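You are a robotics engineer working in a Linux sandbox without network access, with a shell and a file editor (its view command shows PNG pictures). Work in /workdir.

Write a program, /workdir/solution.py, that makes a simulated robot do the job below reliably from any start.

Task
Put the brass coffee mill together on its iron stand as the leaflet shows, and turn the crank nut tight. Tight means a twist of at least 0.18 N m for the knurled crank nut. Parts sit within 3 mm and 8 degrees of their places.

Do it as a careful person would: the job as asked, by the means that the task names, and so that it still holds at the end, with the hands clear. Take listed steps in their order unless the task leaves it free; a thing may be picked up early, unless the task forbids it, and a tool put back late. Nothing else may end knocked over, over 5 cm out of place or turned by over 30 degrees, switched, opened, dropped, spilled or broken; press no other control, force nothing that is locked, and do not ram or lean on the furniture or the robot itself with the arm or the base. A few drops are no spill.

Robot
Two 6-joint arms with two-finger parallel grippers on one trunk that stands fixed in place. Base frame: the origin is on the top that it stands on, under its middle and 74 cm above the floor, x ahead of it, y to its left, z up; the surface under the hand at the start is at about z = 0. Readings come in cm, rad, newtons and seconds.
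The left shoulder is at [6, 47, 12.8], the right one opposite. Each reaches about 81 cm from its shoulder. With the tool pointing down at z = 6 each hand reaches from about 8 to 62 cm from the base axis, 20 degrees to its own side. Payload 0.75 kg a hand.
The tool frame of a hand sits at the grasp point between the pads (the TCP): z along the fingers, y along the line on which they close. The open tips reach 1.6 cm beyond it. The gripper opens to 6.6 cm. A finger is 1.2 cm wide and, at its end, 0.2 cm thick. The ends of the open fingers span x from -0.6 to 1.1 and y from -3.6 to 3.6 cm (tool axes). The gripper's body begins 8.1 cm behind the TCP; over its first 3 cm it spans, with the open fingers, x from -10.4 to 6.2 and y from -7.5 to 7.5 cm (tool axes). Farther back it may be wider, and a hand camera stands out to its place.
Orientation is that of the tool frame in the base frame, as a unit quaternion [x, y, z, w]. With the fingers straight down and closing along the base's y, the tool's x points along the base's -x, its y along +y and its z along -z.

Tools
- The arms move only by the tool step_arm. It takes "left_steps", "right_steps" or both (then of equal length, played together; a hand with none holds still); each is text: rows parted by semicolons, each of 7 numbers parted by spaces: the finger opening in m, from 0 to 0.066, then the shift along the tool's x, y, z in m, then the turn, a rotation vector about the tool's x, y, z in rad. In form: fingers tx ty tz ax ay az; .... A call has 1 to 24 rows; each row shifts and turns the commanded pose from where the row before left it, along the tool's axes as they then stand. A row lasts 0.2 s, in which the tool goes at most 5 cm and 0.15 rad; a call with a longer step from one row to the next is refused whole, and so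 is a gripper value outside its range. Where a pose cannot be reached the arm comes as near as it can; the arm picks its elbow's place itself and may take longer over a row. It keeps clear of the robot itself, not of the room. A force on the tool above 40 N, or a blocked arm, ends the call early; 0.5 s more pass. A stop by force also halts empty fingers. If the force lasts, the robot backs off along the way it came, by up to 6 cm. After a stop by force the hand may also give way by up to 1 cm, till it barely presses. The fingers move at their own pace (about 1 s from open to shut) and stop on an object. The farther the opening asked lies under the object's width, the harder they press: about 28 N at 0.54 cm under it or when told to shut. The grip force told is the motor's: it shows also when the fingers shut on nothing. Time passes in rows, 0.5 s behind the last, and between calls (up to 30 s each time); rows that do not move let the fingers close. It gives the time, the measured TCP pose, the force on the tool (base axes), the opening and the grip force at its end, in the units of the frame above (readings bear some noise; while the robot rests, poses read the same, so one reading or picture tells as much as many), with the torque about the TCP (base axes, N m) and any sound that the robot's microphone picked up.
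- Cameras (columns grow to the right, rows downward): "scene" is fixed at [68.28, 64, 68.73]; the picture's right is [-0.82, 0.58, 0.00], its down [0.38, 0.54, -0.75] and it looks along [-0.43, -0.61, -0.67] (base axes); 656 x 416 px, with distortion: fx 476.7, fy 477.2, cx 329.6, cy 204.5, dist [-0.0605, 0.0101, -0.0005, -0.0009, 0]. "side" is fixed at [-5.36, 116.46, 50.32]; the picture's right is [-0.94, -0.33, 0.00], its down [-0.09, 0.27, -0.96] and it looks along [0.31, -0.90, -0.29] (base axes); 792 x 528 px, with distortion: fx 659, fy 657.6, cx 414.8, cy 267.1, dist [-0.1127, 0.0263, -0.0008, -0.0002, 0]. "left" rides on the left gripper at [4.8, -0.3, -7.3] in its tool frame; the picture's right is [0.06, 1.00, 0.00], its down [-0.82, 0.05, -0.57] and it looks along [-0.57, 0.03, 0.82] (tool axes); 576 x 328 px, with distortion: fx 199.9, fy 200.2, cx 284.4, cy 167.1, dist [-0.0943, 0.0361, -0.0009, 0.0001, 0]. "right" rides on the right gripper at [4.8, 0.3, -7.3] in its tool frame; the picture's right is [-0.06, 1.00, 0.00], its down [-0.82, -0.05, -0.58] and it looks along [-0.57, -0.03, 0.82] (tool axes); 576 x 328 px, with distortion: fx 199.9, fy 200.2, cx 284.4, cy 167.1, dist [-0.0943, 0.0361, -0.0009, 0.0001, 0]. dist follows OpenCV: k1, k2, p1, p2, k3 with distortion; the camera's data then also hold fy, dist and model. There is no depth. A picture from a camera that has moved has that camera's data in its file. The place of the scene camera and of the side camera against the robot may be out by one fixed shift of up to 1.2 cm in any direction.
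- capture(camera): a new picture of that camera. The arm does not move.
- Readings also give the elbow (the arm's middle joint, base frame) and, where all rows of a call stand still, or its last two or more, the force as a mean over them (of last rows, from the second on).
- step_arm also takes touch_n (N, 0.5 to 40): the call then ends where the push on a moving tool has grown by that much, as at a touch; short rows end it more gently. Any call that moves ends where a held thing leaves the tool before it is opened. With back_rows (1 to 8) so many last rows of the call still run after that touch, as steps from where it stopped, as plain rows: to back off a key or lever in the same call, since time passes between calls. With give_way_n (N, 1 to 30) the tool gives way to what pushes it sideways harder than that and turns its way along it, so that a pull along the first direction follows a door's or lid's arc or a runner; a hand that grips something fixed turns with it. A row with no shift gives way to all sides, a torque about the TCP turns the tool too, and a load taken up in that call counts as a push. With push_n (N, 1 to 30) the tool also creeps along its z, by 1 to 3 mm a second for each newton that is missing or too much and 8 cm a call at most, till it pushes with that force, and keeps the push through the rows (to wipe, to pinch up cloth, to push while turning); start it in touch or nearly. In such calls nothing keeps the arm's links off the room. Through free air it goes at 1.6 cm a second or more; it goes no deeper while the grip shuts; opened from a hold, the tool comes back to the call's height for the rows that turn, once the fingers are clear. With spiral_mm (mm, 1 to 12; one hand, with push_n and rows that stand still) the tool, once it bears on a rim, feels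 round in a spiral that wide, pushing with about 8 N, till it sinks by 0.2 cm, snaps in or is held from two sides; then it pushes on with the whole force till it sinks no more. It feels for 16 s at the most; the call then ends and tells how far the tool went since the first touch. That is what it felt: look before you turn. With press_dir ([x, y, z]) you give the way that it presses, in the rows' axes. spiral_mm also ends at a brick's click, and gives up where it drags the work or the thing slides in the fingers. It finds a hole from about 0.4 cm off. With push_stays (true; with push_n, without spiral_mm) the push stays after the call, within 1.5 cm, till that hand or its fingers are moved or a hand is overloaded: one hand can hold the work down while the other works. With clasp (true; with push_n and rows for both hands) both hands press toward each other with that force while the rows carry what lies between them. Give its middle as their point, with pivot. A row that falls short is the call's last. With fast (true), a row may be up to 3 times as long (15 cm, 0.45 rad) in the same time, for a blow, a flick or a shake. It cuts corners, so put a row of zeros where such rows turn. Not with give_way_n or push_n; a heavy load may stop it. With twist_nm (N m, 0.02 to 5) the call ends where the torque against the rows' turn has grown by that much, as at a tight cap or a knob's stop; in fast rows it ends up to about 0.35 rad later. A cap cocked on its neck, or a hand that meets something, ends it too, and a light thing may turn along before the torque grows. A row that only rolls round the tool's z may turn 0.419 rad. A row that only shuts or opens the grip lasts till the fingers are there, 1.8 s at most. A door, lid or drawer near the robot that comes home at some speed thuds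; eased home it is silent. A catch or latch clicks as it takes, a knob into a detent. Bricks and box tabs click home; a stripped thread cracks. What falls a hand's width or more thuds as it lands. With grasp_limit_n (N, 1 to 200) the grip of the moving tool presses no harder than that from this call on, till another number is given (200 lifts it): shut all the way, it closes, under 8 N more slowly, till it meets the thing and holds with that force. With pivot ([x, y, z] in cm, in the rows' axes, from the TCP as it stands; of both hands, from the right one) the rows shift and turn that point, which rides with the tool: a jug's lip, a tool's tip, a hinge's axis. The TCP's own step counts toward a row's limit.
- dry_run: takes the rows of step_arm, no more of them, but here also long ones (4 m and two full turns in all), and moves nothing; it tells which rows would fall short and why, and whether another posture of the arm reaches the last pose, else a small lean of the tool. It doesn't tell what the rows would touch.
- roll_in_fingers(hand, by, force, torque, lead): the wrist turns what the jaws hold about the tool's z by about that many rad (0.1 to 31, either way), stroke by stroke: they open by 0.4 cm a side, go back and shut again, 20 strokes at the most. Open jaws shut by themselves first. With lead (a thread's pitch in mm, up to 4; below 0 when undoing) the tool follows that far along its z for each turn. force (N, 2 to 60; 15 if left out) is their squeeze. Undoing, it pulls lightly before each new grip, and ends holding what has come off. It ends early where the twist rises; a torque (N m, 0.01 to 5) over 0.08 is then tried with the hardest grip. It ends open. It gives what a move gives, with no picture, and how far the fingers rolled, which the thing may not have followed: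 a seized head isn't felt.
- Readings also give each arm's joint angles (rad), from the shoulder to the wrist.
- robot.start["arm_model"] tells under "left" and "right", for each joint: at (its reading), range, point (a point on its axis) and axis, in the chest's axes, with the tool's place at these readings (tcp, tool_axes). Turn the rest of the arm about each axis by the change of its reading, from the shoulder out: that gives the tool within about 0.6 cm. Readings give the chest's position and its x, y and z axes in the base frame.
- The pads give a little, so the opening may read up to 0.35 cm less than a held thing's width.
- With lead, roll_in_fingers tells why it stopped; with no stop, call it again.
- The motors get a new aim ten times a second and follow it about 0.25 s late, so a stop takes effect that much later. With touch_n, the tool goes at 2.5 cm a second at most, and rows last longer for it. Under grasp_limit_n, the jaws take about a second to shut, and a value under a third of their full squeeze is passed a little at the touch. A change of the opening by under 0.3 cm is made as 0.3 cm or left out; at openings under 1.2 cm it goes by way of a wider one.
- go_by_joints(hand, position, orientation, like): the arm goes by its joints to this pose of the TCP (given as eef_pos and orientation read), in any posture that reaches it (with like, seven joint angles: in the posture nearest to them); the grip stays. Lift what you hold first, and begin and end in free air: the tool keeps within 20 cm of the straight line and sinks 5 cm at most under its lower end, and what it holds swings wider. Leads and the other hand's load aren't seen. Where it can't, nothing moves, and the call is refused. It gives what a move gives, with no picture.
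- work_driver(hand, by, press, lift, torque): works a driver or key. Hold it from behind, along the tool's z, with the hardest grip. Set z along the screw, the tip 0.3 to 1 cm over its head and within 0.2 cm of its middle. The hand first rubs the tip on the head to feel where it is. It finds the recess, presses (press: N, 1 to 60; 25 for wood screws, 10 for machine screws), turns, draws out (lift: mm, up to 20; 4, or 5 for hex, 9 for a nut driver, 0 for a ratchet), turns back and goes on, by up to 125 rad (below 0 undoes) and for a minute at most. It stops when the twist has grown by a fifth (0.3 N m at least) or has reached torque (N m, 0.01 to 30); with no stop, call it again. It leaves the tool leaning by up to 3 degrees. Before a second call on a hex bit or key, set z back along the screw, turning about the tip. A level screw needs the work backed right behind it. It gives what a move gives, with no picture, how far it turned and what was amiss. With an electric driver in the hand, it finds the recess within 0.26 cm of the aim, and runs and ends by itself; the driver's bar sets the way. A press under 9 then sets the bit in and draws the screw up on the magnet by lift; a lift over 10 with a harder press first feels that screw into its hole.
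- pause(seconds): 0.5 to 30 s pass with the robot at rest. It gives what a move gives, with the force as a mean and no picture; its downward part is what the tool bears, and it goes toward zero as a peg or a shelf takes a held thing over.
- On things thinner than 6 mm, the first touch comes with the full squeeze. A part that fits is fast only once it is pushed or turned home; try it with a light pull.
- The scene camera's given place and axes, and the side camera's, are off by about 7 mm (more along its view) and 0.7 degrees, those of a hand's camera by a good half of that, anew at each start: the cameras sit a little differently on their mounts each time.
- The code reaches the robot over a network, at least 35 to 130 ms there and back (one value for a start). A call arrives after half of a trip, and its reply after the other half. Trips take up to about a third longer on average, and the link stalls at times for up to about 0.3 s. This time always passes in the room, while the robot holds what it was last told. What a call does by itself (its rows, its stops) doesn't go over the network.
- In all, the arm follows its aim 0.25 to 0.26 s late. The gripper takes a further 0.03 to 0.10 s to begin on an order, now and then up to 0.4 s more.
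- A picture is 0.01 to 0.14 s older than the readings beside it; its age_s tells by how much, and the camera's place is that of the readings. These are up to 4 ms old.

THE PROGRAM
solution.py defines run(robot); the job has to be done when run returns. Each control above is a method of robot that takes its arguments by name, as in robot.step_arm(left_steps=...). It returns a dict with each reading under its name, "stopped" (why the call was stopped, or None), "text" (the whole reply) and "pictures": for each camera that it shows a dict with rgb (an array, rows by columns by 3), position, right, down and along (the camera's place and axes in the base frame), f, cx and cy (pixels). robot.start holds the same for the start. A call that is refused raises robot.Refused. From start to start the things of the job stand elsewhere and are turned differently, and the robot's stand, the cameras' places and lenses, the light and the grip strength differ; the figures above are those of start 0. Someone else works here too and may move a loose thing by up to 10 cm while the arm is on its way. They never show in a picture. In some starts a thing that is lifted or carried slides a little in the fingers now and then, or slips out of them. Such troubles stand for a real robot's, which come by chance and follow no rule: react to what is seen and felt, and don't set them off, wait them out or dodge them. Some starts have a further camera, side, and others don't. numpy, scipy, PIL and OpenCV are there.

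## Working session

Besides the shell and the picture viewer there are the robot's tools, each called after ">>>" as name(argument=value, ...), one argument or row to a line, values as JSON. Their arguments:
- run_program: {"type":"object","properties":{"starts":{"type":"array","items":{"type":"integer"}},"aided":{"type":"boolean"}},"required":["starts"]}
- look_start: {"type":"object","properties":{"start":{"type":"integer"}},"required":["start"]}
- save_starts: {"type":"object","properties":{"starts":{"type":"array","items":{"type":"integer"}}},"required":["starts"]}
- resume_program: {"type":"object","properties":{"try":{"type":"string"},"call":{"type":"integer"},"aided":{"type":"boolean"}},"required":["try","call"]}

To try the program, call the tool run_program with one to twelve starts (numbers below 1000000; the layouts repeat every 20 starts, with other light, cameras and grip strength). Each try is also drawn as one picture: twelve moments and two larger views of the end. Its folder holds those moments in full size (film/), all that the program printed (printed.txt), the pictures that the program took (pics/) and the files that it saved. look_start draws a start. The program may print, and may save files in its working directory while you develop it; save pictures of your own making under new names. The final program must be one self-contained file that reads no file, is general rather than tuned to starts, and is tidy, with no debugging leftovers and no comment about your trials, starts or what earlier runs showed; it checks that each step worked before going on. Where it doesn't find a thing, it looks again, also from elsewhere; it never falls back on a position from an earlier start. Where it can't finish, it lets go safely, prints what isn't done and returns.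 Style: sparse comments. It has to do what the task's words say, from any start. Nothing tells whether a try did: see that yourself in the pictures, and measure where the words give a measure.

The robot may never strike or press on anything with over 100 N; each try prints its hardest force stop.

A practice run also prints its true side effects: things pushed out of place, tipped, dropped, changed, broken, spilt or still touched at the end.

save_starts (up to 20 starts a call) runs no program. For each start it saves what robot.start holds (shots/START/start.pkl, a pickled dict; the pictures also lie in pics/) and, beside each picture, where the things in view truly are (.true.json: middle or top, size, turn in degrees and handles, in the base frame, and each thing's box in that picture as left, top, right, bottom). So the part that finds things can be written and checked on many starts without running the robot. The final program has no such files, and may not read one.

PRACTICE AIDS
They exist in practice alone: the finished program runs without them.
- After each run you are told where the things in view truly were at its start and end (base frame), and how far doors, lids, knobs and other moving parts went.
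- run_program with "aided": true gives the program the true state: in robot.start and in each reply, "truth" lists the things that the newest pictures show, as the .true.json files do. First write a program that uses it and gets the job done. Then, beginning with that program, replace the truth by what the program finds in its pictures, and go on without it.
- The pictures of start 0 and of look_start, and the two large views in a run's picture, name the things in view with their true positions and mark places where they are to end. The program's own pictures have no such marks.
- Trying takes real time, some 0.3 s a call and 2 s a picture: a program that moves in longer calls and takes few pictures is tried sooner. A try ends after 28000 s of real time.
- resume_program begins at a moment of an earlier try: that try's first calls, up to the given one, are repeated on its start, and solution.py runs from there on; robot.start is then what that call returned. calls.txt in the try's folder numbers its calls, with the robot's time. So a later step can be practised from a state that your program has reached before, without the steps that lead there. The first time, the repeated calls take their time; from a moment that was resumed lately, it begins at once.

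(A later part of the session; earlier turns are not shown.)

>>> run_program(
  starts=[11],
  aided=true,
)

```text
start 11: the program ran to its end; ended at 28 s after 30 calls; force stops 0; side effects: none; picture: runs/004_start11/film.png
truly, at the start (base frame, cm): iron mill stand middle [17.3, 2.3, 3.0], turned 12.0 degrees; brass grounds cup middle [14.0, 15.0, 3.6], turned -90.0 degrees; brass burr housing middle [14.0, 25.0, 2.5], turned -90.0 degrees; steel burr spindle middle [29.0, -11.0, 8.4], turned -90.0 degrees; steel ring burr middle [5.5, 10.2, 1.9], turned -29.0 degrees; engraved hopper barrel middle [21.7, 17.0, 4.7], turned 36.0 degrees; spoked spindle bearing middle [24.2, 33.0, 2.2], turned -16.0 degrees; domed mill cover middle [37.8, -24.5, 1.8], turned -64.0 degrees; brass mill crank middle [20.1, -10.0, 2.9], turned 3.0 degrees; knurled crank nut middle [31.6, 7.7, 2.1], turned 16.0 degrees; checked napkin middle [47.3, -40.9, 2.9], its own corners [[49.7, -41.9, 0.1], [45.4, -53.5, 0.1], [51.9, -43.1, 0.8], [46.5, -27.6, 0.1]], 17% lying open; olive soap middle [29.0, -41.0, 1.4], turned -90.0 degrees; oblong dish middle [21.0, -41.0, 1.0], turned -90.0 degrees; coffee mill leaflet middle [47.8, 2.0, 13.3], turned -90.0 degrees
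truly, at the end (base frame, cm): iron mill stand middle [17.3, 2.3, 3.0], turned 12.0 degrees; brass grounds cup middle [14.0, 15.0, 3.6], turned -90.0 degrees; brass burr housing middle [14.0, 25.0, 2.5], turned -90.0 degrees; steel burr spindle middle [29.0, -11.0, 8.4], turned -90.0 degrees; steel ring burr middle [5.5, 10.2, 1.9], turned -29.0 degrees; engraved hopper barrel middle [21.7, 17.0, 4.7], turned 36.0 degrees; spoked spindle bearing middle [24.2, 33.0, 2.2], turned -16.0 degrees; domed mill cover middle [37.8, -24.5, 1.8], turned -64.0 degrees; brass mill crank middle [20.1, -10.0, 2.9], turned 3.0 degrees; knurled crank nut middle [31.6, 7.7, 2.1], turned 16.0 degrees; coffee mill leaflet middle [47.8, 2.0, 13.3], turned -90.0 degrees; white prep board middle [22.0, 2.0, 1.3], turned -90.0 degrees; olive soap middle [29.0, -41.0, 1.4], turned -90.0 degrees; checked napkin middle [47.3, -40.9, 2.9], its own corners [[49.7, -41.9, 0.1], [45.4, -53.5, 0.1], [51.9, -43.1, 0.8], [46.5, -27.6, 0.1]], 17% lying open; oblong dish middle [21.0, -41.0, 1.0], turned -90.0 degrees
left cmd [30.  17.5 24. ] got [30.04 17.51 24.35] rot err [-0.22 -0.02 -0.06] None [1.0, -0.9, 3.7] []
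left cmd [43.7  17.5  21.46] got [43.35 17.44 21.1 ] rot err [0.64 0.46 0.28] None [-5.4, 5.9, -3.5] []
left cmd [39.88 17.5  13.9 ] got [40.15 17.4  13.4 ] rot err [0.81 0.71 0.08] None [5.9, -6.5, 0.2] []
left cmd [36.28 17.5   6.78] got [36.66 17.48  7.12] rot err [-0.19 -0.24  0.31] None [1.6, -0.7, 2.2] []
left cmd [43.26 17.5  21.69] got [43.05 17.68 21.56] rot err [ 0.5   0.34 -0.11] None [-5.9, 4.6, -2.4] []
left cmd [30.   7.2 24. ] got [29.89  7.53 23.49] rot err [ 0.81  0.23 -0.39] None [-1.6, 7.7, -2.6] []
left cmd [43.7   7.2  21.46] got [43.6   7.21 21.15] rot err [0.67 0.34 0.17] None [-6.3, 9.2, -4.4] []
left cmd [39.88  7.2  13.9 ] got [40.08  7.17 12.91] rot err [1.28 0.82 0.08] None [4.7, -8.9, 0.5] []
left cmd [36.28  7.2   6.78] got [36.43  7.39  6.67] rot err [0.56 0.12 0.14] None [2.5, -2.6, 0.1] []
left cmd [43.26  7.2  21.69] got [43.17  7.34 21.22] rot err [ 0.61  0.23 -0.08] None [-5.7, 7.0, -3.7] []
left cmd [30. 30. 26.] got [30.38 30.03 25.89] rot err [ 0.34 -0.23  0.11] None [4.5, -3.0, 2.5] []
right cmd [ 32. -30.  28.] got [ 31.8  -30.01  27.46] rot err [-0.83  0.34  0.03] None [2.1, 1.3, -2.2] []
right cmd [ 32.  -13.5  28. ] got [ 31.91 -14.11  27.66] rot err [-1.08 -0.38  0.08] None [-2.4, -5.5, -2.4] []
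right cmd [ 43.7  -13.5   21.46] got [ 43.41 -13.82  21.36] rot err [-1.08 -0.24 -0.39] None [-4.1, -5.9, -2.1] []
right cmd [ 43.26 -13.5   21.69] got [ 43.39 -13.71  21.34] rot err [-0.97 -0.24 -0.36] None [-1.1, -1.7, -0.5] []
right cmd [32. -3. 28.] got [32.02 -3.12 27.5 ] rot err [-1.28 -0.49  0.39] None [-2.9, -9.1, -4.2] []
right cmd [43.7  -3.   21.46] got [43.43 -3.3  20.92] rot err [-1.31 -0.24 -0.44] None [-6.7, -10.0, -4.6] []
right cmd [39.88 -3.   13.9 ] got [40.11 -2.96 12.22] rot err [-2.    0.23 -0.03] None [6.3, 9.6, -0.1] []
right cmd [43.26 -3.   21.69] got [42.97 -2.98 21.07] rot err [-1.03 -0.49 -0.14] None [-6.1, -9.9, -4.7] []
right cmd [ 37. -12.  18.] got [ 36.8  -12.09  16.92] rot err [-1.25 -0.23 -0.29] None [5.4, 7.3, 0.7] []
```

```bash
cd /workdir; python3 -c "
import cv2,numpy as np,glob
fs=sorted(glob.glob('runs/004_start11/pics/0*.png'))[4:]
print(fs)
g=[cv2.rotate(cv2.imread(f),cv2.ROTATE_180)[60:290,170:410] for f in fs]
g=[cv2.resize(x,None,fx=2,fy=2,interpolation=cv2.INTER_CUBIC) for x in g]
while len(g)%4: g.append(0*g[0])
cv2.imwrite('pics/a.png',np.vstack([np.hstack(g[i:i+4]) for i in range(0,len(g),4)]))
"
```

```text
['runs/004_start11/pics/003_left.png', 'runs/004_start11/pics/005_left.png', 'runs/004_start11/pics/008_left.png', 'runs/004_start11/pics/012_left.png', 'runs/004_start11/pics/015_left.png', 'runs/004_start11/pics/017_left.png', 'runs/004_start11/pics/024_right.png', 'runs/004_start11/pics/029_right.png', 'runs/004_start11/pics/031_right.png', 'runs/004_start11/pics/035_right.png']
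```

View /workdir/pics/a.png

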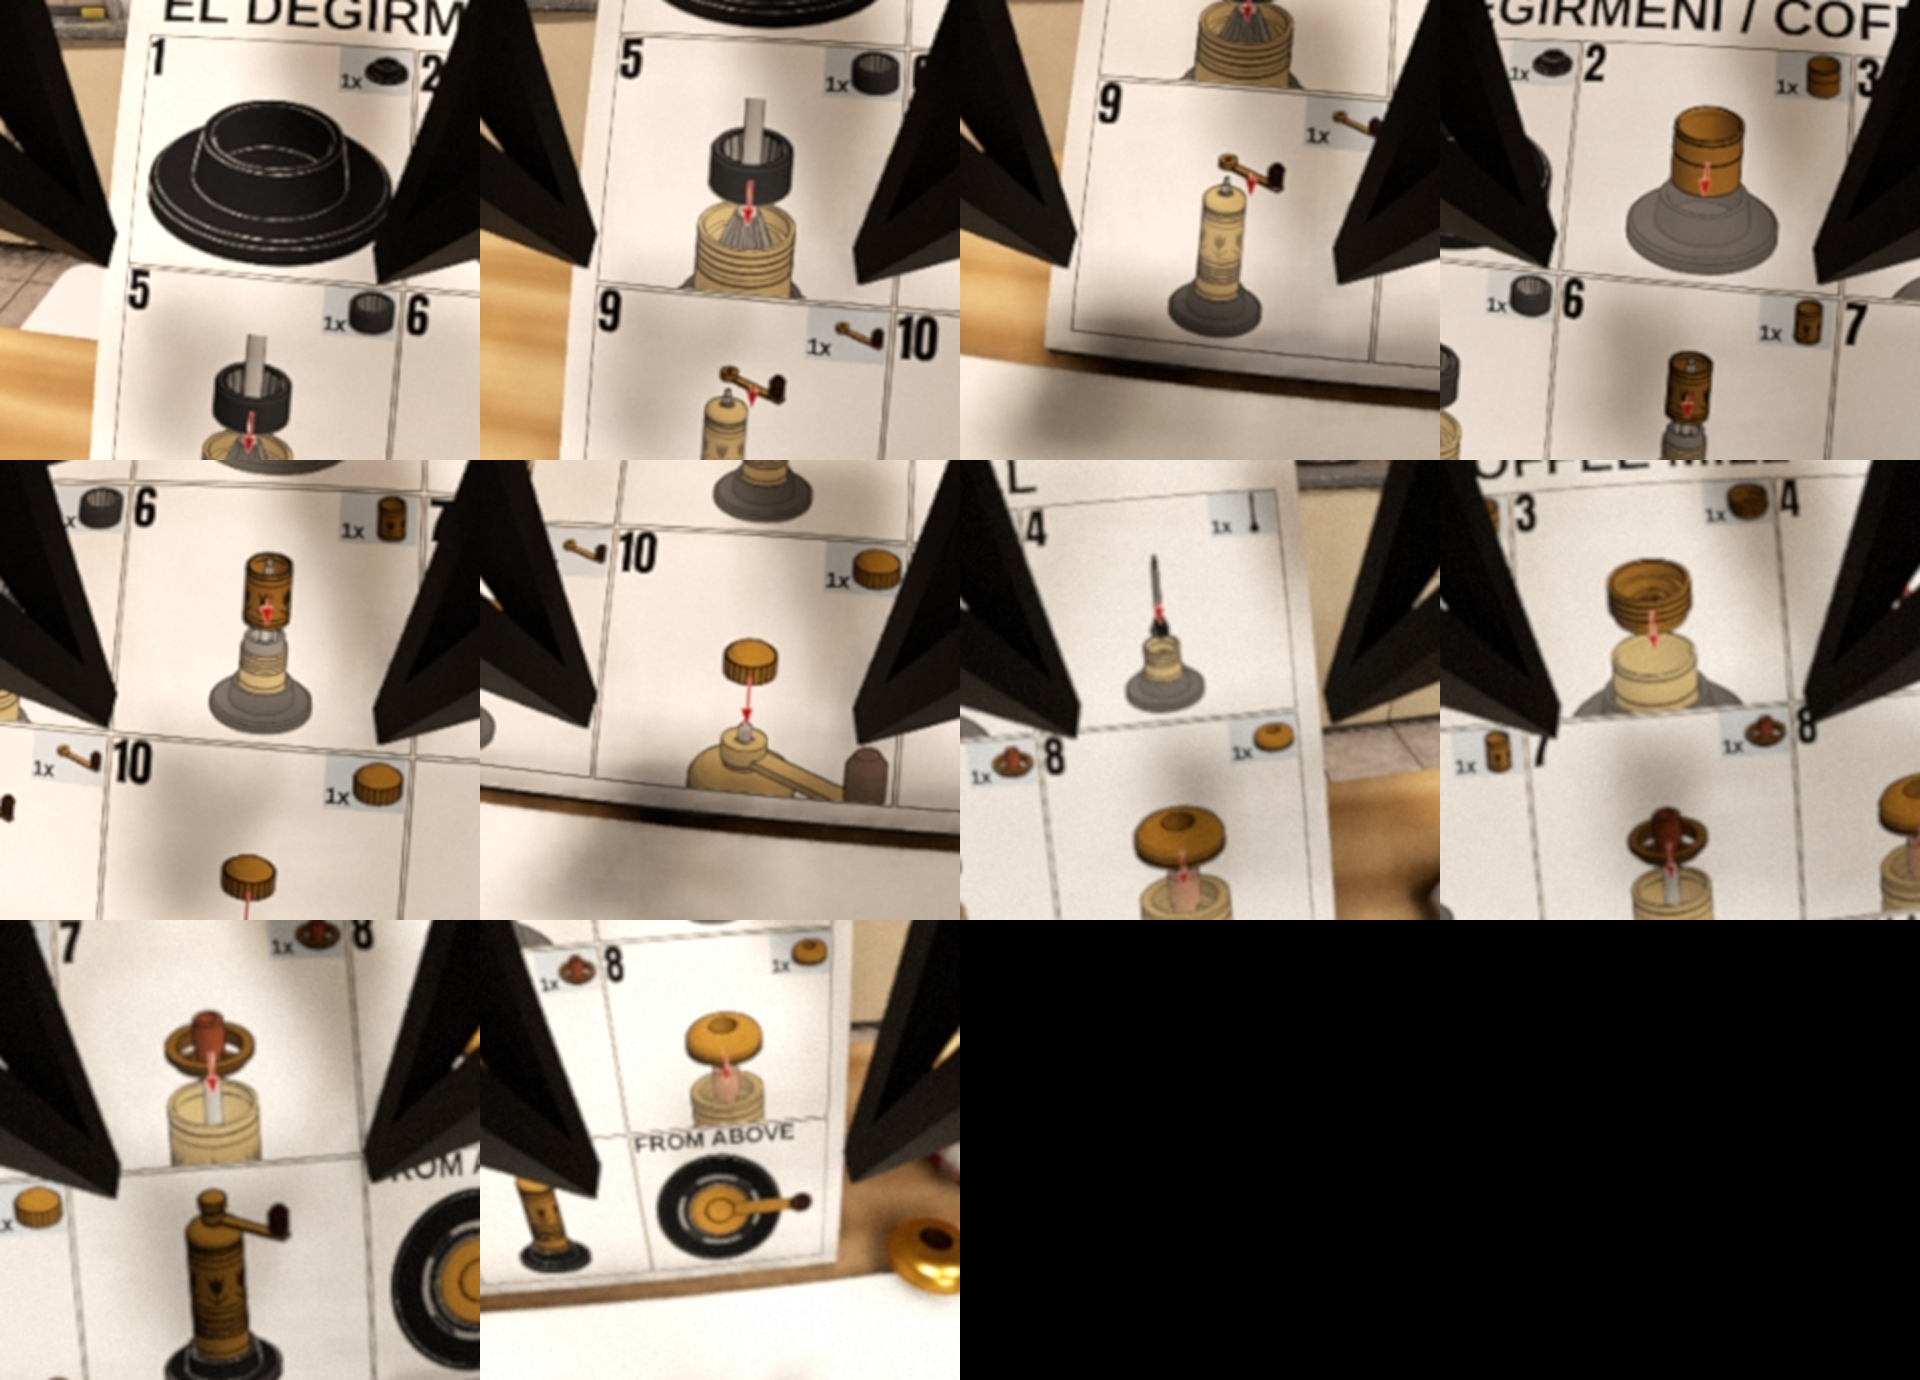

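```bash
cd /workdir; python3 -c "
import pickle,numpy as np,cv2
for s in range(20):
    d=pickle.load(open(f'shots/{s}/start.pkl','rb'))
    o=[]
    for c in ('left','right'):
        g=cv2.cvtColor(d['pictures'][c]['rgb'],cv2.COLOR_RGB2GRAY).astype(float)
        gx=np.hypot(cv2.Sobel(g,-1,1,0),cv2.Sobel(g,-1,0,1))
        noise=np.median(np.abs(g-cv2.blur(g,(3,3)))[g>150])
        o.append('%s sharp %.0f noise %.2f p95 %s cx %.1f cy %.1f'%(c,np.percentile(gx,99.7),noise,np.percentile(d['pictures'][c]['rgb'].reshape(-1,3),95,axis=0),d['pictures'][c]['cx'],d['pictures'][c]['cy']))
    print(s,*o, d['pictures']['left']['dist'])
"
cat > dev/lib1.py <<'EOF'
import numpy as np, cv2, pickle
from scipy.spatial.transform import Rotation as Rot

DOWN = np.diag([-1.0, 1.0, -1.0])
def Rz(a): return Rot.from_rotvec([0, 0, a]).as_matrix()
def Ry(a): return Rot.from_rotvec([0, a, 0]).as_matrix()
def Rx(a): return Rot.from_rotvec([a, 0, 0]).as_matrix()
def ori(yaw, lean): return Rz(np.radians(yaw)) @ Ry(-np.radians(lean)) @ DOWN
LOG = []
class Arm:
    def __init__(s, robot, side):
        s.robot, s.side = robot, side
        s.take(robot.start)
        s.cp, s.cR = s.p.copy(), s.R.copy()
        s.open = 0.066
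        s.sh = np.array([6, 47 if side == 'left' else -47, 12.8])
    def take(s, r):
        s.r = r
        s.p = np.array(r[s.side + '_eef_pos'], float)
        s.R = Rot.from_quat(r[s.side + '_orientation']).as_matrix()
    def az(s, p): return np.degrees(np.arctan2(p[1] - s.sh[1], p[0] - s.sh[0]))
    def rows(s, p, R, step=4.0, turn=0.13, n=None):
        rv = Rot.from_matrix(s.cR.T @ R).as_rotvec()
        n = n or max(1, int(np.ceil(max(np.linalg.norm(p - s.cp) / step, np.linalg.norm(rv) / turn))))
        out = []
        for i in range(n):
            Ri = s.cR @ Rot.from_rotvec(rv * i / n).as_matrix()
            out.append([s.open, *(Ri.T @ (p - s.cp) / n / 100), *(rv / n)])
        return out
    def send(s, rows, **kw):
        for k in range(0, len(rows), 24):
            txt = '; '.join(' '.join('%.5f' % v for v in r) for r in rows[k:k + 24])
            r = s.robot.step_arm(**{s.side + '_steps': txt}, **kw)
            s.take(r)
        return r
    def go(s, p, R=None, step=4.0, **kw):
        p = np.array(p, float); R = s.cR if R is None else R
        r = s.send(s.rows(p, R, step), **kw)
        s.cp, s.cR = p, R
        if r['stopped'] or np.linalg.norm(s.p - p) > 2.5:
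            print(s.side, 'cmd', p.round(2), 'got', s.p, r['stopped'], [l for l in r['text'].split('\n') if not l.startswith(('left_', 'right_', 'chest'))])
            s.cp, s.cR = s.p.copy(), s.R.copy()
        return r
    def shot(s, tag, cam=None):
        r = s.robot.capture(camera=cam or s.side)
        LOG.append(dict(tag=tag, side=s.side, cam=cam or s.side, pic=r['pictures'][cam or s.side], truth=r.get('truth'), p=s.p, R=s.R, cp=s.cp, cR=s.cR, q=s.r[s.side + '_joint angles'], w=s.r[s.side + '_width'], F=s.r[s.side + '_contact_force']))
        return r
def dump(): pickle.dump(LOG, open('log.pkl', 'wb'))
def truth(r): return {t['name']: t for t in r['truth']}
EOF
cat dev/lib1.py > solution.py; cat >> solution.py <<'EOF'

def run(robot):
    print(type(robot.start['truth']), str(robot.start['truth'])[:600])
    T = truth(robot.start)
    L, R = Arm(robot, 'left'), Arm(robot, 'right')
    R.go([22, -32, 26], ori(40, 0))
    def tour(A, names):
        for n in names:
            c = np.array(T[n]['centre']); top = T[n]['foot_top_z'][1]
            az = A.az(c)
            A.go([A.cp[0], A.cp[1], 22])
            A.go([c[0], c[1], 22], ori(az, 10))
            for lean, d in ((0, 14), (0, 3), (-22, 3.0), (25, 3.5), (45, 4)):
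                Rm = ori(az, lean)
                view = Rm @ np.array([-.57, 0, .82])
                A.go(np.array([c[0], c[1], top]) - view * d + [0, 0, 1.0], Rm)
                A.shot(f'{n} {lean} {d}')
            A.go([A.cp[0], A.cp[1], 22], ori(az, 10))
    tour(L, ['brass grounds cup', 'brass burr housing', 'spoked spindle bearing', 'engraved hopper barrel', 'iron mill stand'])
    L.go([22, 32, 26], ori(-40, 0))
    tour(R, ['steel ring burr', 'domed mill cover', 'brass mill crank', 'steel burr spindle', 'knurled crank nut'])
    dump()
EOF
```

```text
0 left sharp 561 noise 0.56 p95 [229. 223. 210.] cx 284.4 cy 167.1 right sharp 540 noise 1.00 p95 [245. 221. 203.] cx 284.4 cy 167.1 [-0.0943  0.0361 -0.0009  0.0001  0.    ]
1 left sharp 647 noise 1.33 p95 [221. 213. 203.] cx 284.4 cy 167.1 right sharp 490 noise 0.56 p95 [180. 174. 170.] cx 284.4 cy 167.1 [-0.0943  0.0361 -0.0009  0.0001  0.    ]
2 left sharp 660 noise 0.56 p95 [225. 223. 213.] cx 284.4 cy 167.1 right sharp 586 noise 0.89 p95 [249. 244. 232.] cx 284.4 cy 167.1 [-0.0943  0.0361 -0.0009  0.0001  0.    ]
3 left sharp 611 noise 0.67 p95 [234. 215. 199.] cx 284.4 cy 167.1 right sharp 597 noise 1.11 p95 [223. 218. 209.] cx 284.4 cy 167.1 [-0.0943  0.0361 -0.0009  0.0001  0.    ]
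4 left sharp 551 noise 0.67 p95 [237. 229. 224.] cx 284.4 cy 167.1 right sharp 528 noise 1.00 p95 [241. 224. 212.] cx 284.4 cy 167.1 [-0.0943  0.0361 -0.0009  0.0001  0.    ]
5 left sharp 444 noise 0.78 p95 [235. 225. 218.] cx 284.4 cy 167.1 right sharp 663 noise 0.89 p95 [255. 250. 240.] cx 284.4 cy 167.1 [-0.0943  0.0361 -0.0009  0.0001  0.    ]
6 left sharp 847 noise 0.67 p95 [255. 255. 246.] cx 284.4 cy 167.1 right sharp 569 noise 1.00 p95 [219. 236. 240.] cx 284.4 cy 167.1 [-0.0943  0.0361 -0.0009  0.0001  0.    ]
7 left sharp 681 noise 1.22 p95 [254. 247. 231.] cx 284.4 cy 167.1 right sharp 789 noise 0.78 p95 [237. 231. 209.] cx 284.4 cy 167.1 [-0.0943  0.0361 -0.0009  0.0001  0.    ]
8 left sharp 588 noise 0.56 p95 [255. 255. 249.] cx 284.4 cy 167.1 right sharp 609 noise 0.56 p95 [242. 223. 204.] cx 284.4 cy 167.1 [-0.0943  0.0361 -0.0009  0.0001  0.    ]
9 left sharp 610 noise 0.67 p95 [218. 219. 218.] cx 284.4 cy 167.1 right sharp 497 noise 1.44 p95 [232. 227. 223.] cx 284.4 cy 167.1 [-0.0943  0.0361 -0.0009  0.0001  0.    ]
10 left sharp 416 noise 0.78 p95 [206. 201. 191.] cx 284.4 cy 167.1 right sharp 737 noise 0.78 p95 [239. 233. 219.] cx 284.4 cy 167.1 [-0.0943  0.0361 -0.0009  0.0001  0.    ]
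11 left sharp 615 noise 0.67 p95 [245. 231. 219.] cx 284.4 cy 167.1 right sharp 457 noise 1.11 p95 [245. 223. 207.] cx 284.4 cy 167.1 [-0.0943  0.0361 -0.0009  0.0001  0.    ]
12 left sharp 780 noise 0.89 p95 [254. 248. 251.] cx 284.4 cy 167.1 right sharp 634 noise 0.78 p95 [228. 224. 223.] cx 284.4 cy 167.1 [-0.0943  0.0361 -0.0009  0.0001  0.    ]
13 left sharp 725 noise 1.00 p95 [255. 252. 249.] cx 284.4 cy 167.1 right sharp 583 noise 1.00 p95 [217. 214. 213.] cx 284.4 cy 167.1 [-0.0943  0.0361 -0.0009  0.0001  0.    ]
14 left sharp 667 noise 0.67 p95 [248. 254. 255.] cx 284.4 cy 167.1 right sharp 647 noise 1.22 p95 [240. 229. 214.] cx 284.4 cy 167.1 [-0.0943  0.0361 -0.0009  0.0001  0.    ]
15 left sharp 784 noise 0.56 p95 [251. 246. 235.] cx 284.4 cy 167.1 right sharp 688 noise 1.11 p95 [239. 229. 214.] cx 284.4 cy 167.1 [-0.0943  0.0361 -0.0009  0.0001  0.    ]
16 left sharp 685 noise 0.67 p95 [221. 213. 212.] cx 284.4 cy 167.1 right sharp 673 noise 1.33 p95 [218. 206. 204.] cx 284.4 cy 167.1 [-0.0943  0.0361 -0.0009  0.0001  0.    ]
17 left sharp 687 noise 0.78 p95 [222. 211. 204.] cx 284.4 cy 167.1 right sharp 804 noise 1.11 p95 [255. 254. 244.] cx 284.4 cy 167.1 [-0.0943  0.0361 -0.0009  0.0001  0.    ]
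18 left sharp 513 noise 0.56 p95 [231. 222. 207.] cx 284.4 cy 167.1 right sharp 576 noise 1.11 p95 [233. 231. 228.] cx 284.4 cy 167.1 [-0.0943  0.0361 -0.0009  0.0001  0.    ]
19 left sharp 689 noise 0.67 p95 [249. 246. 242.] cx 284.4 cy 167.1 right sharp 456 noise 1.11 p95 [224. 218. 206.] cx 284.4 cy 167.1 [-0.0943  0.0361 -0.0009  0.0001  0.    ]
```

```bash
cd /workdir; python3 - <<'EOF'
s=open('solution.py').read()
s=s.replace("'engraved hopper barrel', 'iron mill stand'])","'engraved hopper barrel', 'knurled crank nut'])")
s=s.replace("['steel ring burr', 'domed mill cover', 'brass mill crank', 'steel burr spindle', 'knurled crank nut']","['steel burr spindle', 'steel ring burr', 'iron mill stand', 'brass mill crank', 'domed mill cover']")
s=s.replace("az = A.az(c)\n","az = A.az(c) + (35 if 'cover' in n else 0)\n")
open('solution.py','w').write(s)
EOF
```

```text
(no output)
```

>>> run_program(
  starts=[7],
  aided=true,
)

```text
start 7: the program ran to its end; ended at 111 s after 132 calls; force stops 0; side effects: none; picture: runs/005_start7/film.png
truly, at the start (base frame, cm): iron mill stand middle [34.0, -8.0, 3.0], turned -90.0 degrees; brass grounds cup middle [34.5, 21.9, 3.6], turned -81.0 degrees; brass burr housing middle [29.0, 15.0, 2.5], turned -90.0 degrees; steel burr spindle middle [44.0, -21.0, 8.4], turned -90.0 degrees; steel ring burr middle [24.2, -13.3, 2.4], turned -9.0 degrees; engraved hopper barrel middle [42.4, 12.1, 4.7], turned 176.0 degrees; spoked spindle bearing middle [44.1, 20.3, 2.6], turned -73.0 degrees; domed mill cover middle [32.8, -24.2, 2.1], turned -83.0 degrees; brass mill crank middle [43.7, -11.4, 2.9], turned 89.0 degrees; knurled crank nut middle [38.5, 1.2, 2.1], turned -104.0 degrees;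 white prep board middle [37.0, -8.0, 1.3], turned -90.0 degrees; coffee mill leaflet middle [63.3, -8.4, 13.3], turned -90.0 degrees
truly, at the end (base frame, cm): iron mill stand middle [34.0, -8.0, 3.0], turned -90.0 degrees; brass grounds cup middle [34.0, 23.3, 3.2], turned -81.0 degrees; brass burr housing middle [28.9, 15.2, 2.5], turned -90.0 degrees; steel burr spindle middle [43.5, -22.5, 8.6], turned -90.0 degrees; steel ring burr middle [24.2, -13.3, 2.4], turned -9.0 degrees; engraved hopper barrel middle [42.4, 12.1, 4.7], turned 176.0 degrees; spoked spindle bearing middle [44.1, 20.3, 2.6], turned -73.0 degrees; domed mill cover middle [32.8, -24.2, 2.1], turned -83.0 degrees; brass mill crank middle [43.7, -11.4, 2.9], turned 89.0 degrees; knurled crank nut middle [38.5, 1.2, 2.1], turned -104.0 degrees; white prep board middle [37.0, -8.0, 1.3], turned -90.0 degrees; oblong dish middle [36.0, -51.0, 1.0], turned -90.0 degrees; olive soap middle [44.0, -51.0, 1.4], turned -90.0 degrees; coffee mill leaflet middle [63.3, -8.4, 13.3], turned -90.0 degrees; checked napkin middle [62.3, -50.9, 2.9], its own corners [[64.6, -51.9, 0.1], [60.4, -63.5, 0.1], [66.9, -53.1, 0.8], [61.5, -37.6, 0.1]], 17% lying open
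<class 'list'> [{'name': 'iron mill stand', 'centre': [34.0, -8.0, 3.0], 'size': [11.0, 11.0, 3.6], 'yaw': -90.0, 'tilt': 0, 'foot_top_z': [1.2, 4.8]}, {'name': 'brass grounds cup', 'centre': [34.5, 21.9, 3.6], 'size': [5.1, 5.1, 4.8], 'yaw': -81.0, 'tilt': 0, 'foot_top_z': [1.2, 6.0]}, {'name': 'brass burr housing', 'centre': [29.0, 15.0, 2.5], 'size': [5.1, 5.1, 2.6], 'yaw': -90.0, 'tilt': 0, 'foot_top_z': [1.2, 3.8]}, {'name': 'steel burr spindle', 'centre': [44.0, -21.0, 8.4], 'size': [2.8, 2.8, 13.7], 'yaw': -90.0, 'tilt': 0, 'foot_top_z': [1.6, 15.3]}, {'name': 'steel ring burr', 'centre': [24.2, -13.3
left cmd [36.22  4.41 22.  ] got [34.39  7.51 20.73] None ['t: 54.9', "left joints allow a turn about the tool's z of: [2.967, -2.967]"]
```

```bash
cd /workdir; ls runs/005_start7; cat > dev/sheet.py <<'EOF'
import cv2,numpy as np,pickle,sys
def sheet(ims,cols,out,labels=None):
    ims=[i.copy() for i in ims]
    if labels:
        for i,l in zip(ims,labels): cv2.putText(i,l,(3,14),0,0.5,(255,0,255),1,cv2.LINE_AA)
    while len(ims)%cols: ims.append(0*ims[0])
    cv2.imwrite(out,cv2.cvtColor(np.vstack([np.hstack(ims[i:i+cols]) for i in range(0,len(ims),cols)]),cv2.COLOR_RGB2BGR))
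EOF
python3 -c "
import sys; sys.path.insert(0,'dev')
from sheet import *
L=pickle.load(open('runs/005_start7/log.pkl','rb'))
for k in (0,1):
    M=L[k*25:k*25+25]
    sheet([cv2.resize(l['pic']['rgb'][::-1,::-1][95:285,196:386],None,fx=2,fy=2,interpolation=cv2.INTER_CUBIC) for l in M],5,f'pics/a{k}.png',[l['tag'] for l in M])
"
```

```text
calls.txt
film
film.png
log.pkl
pics
printed.txt
solution.py
```

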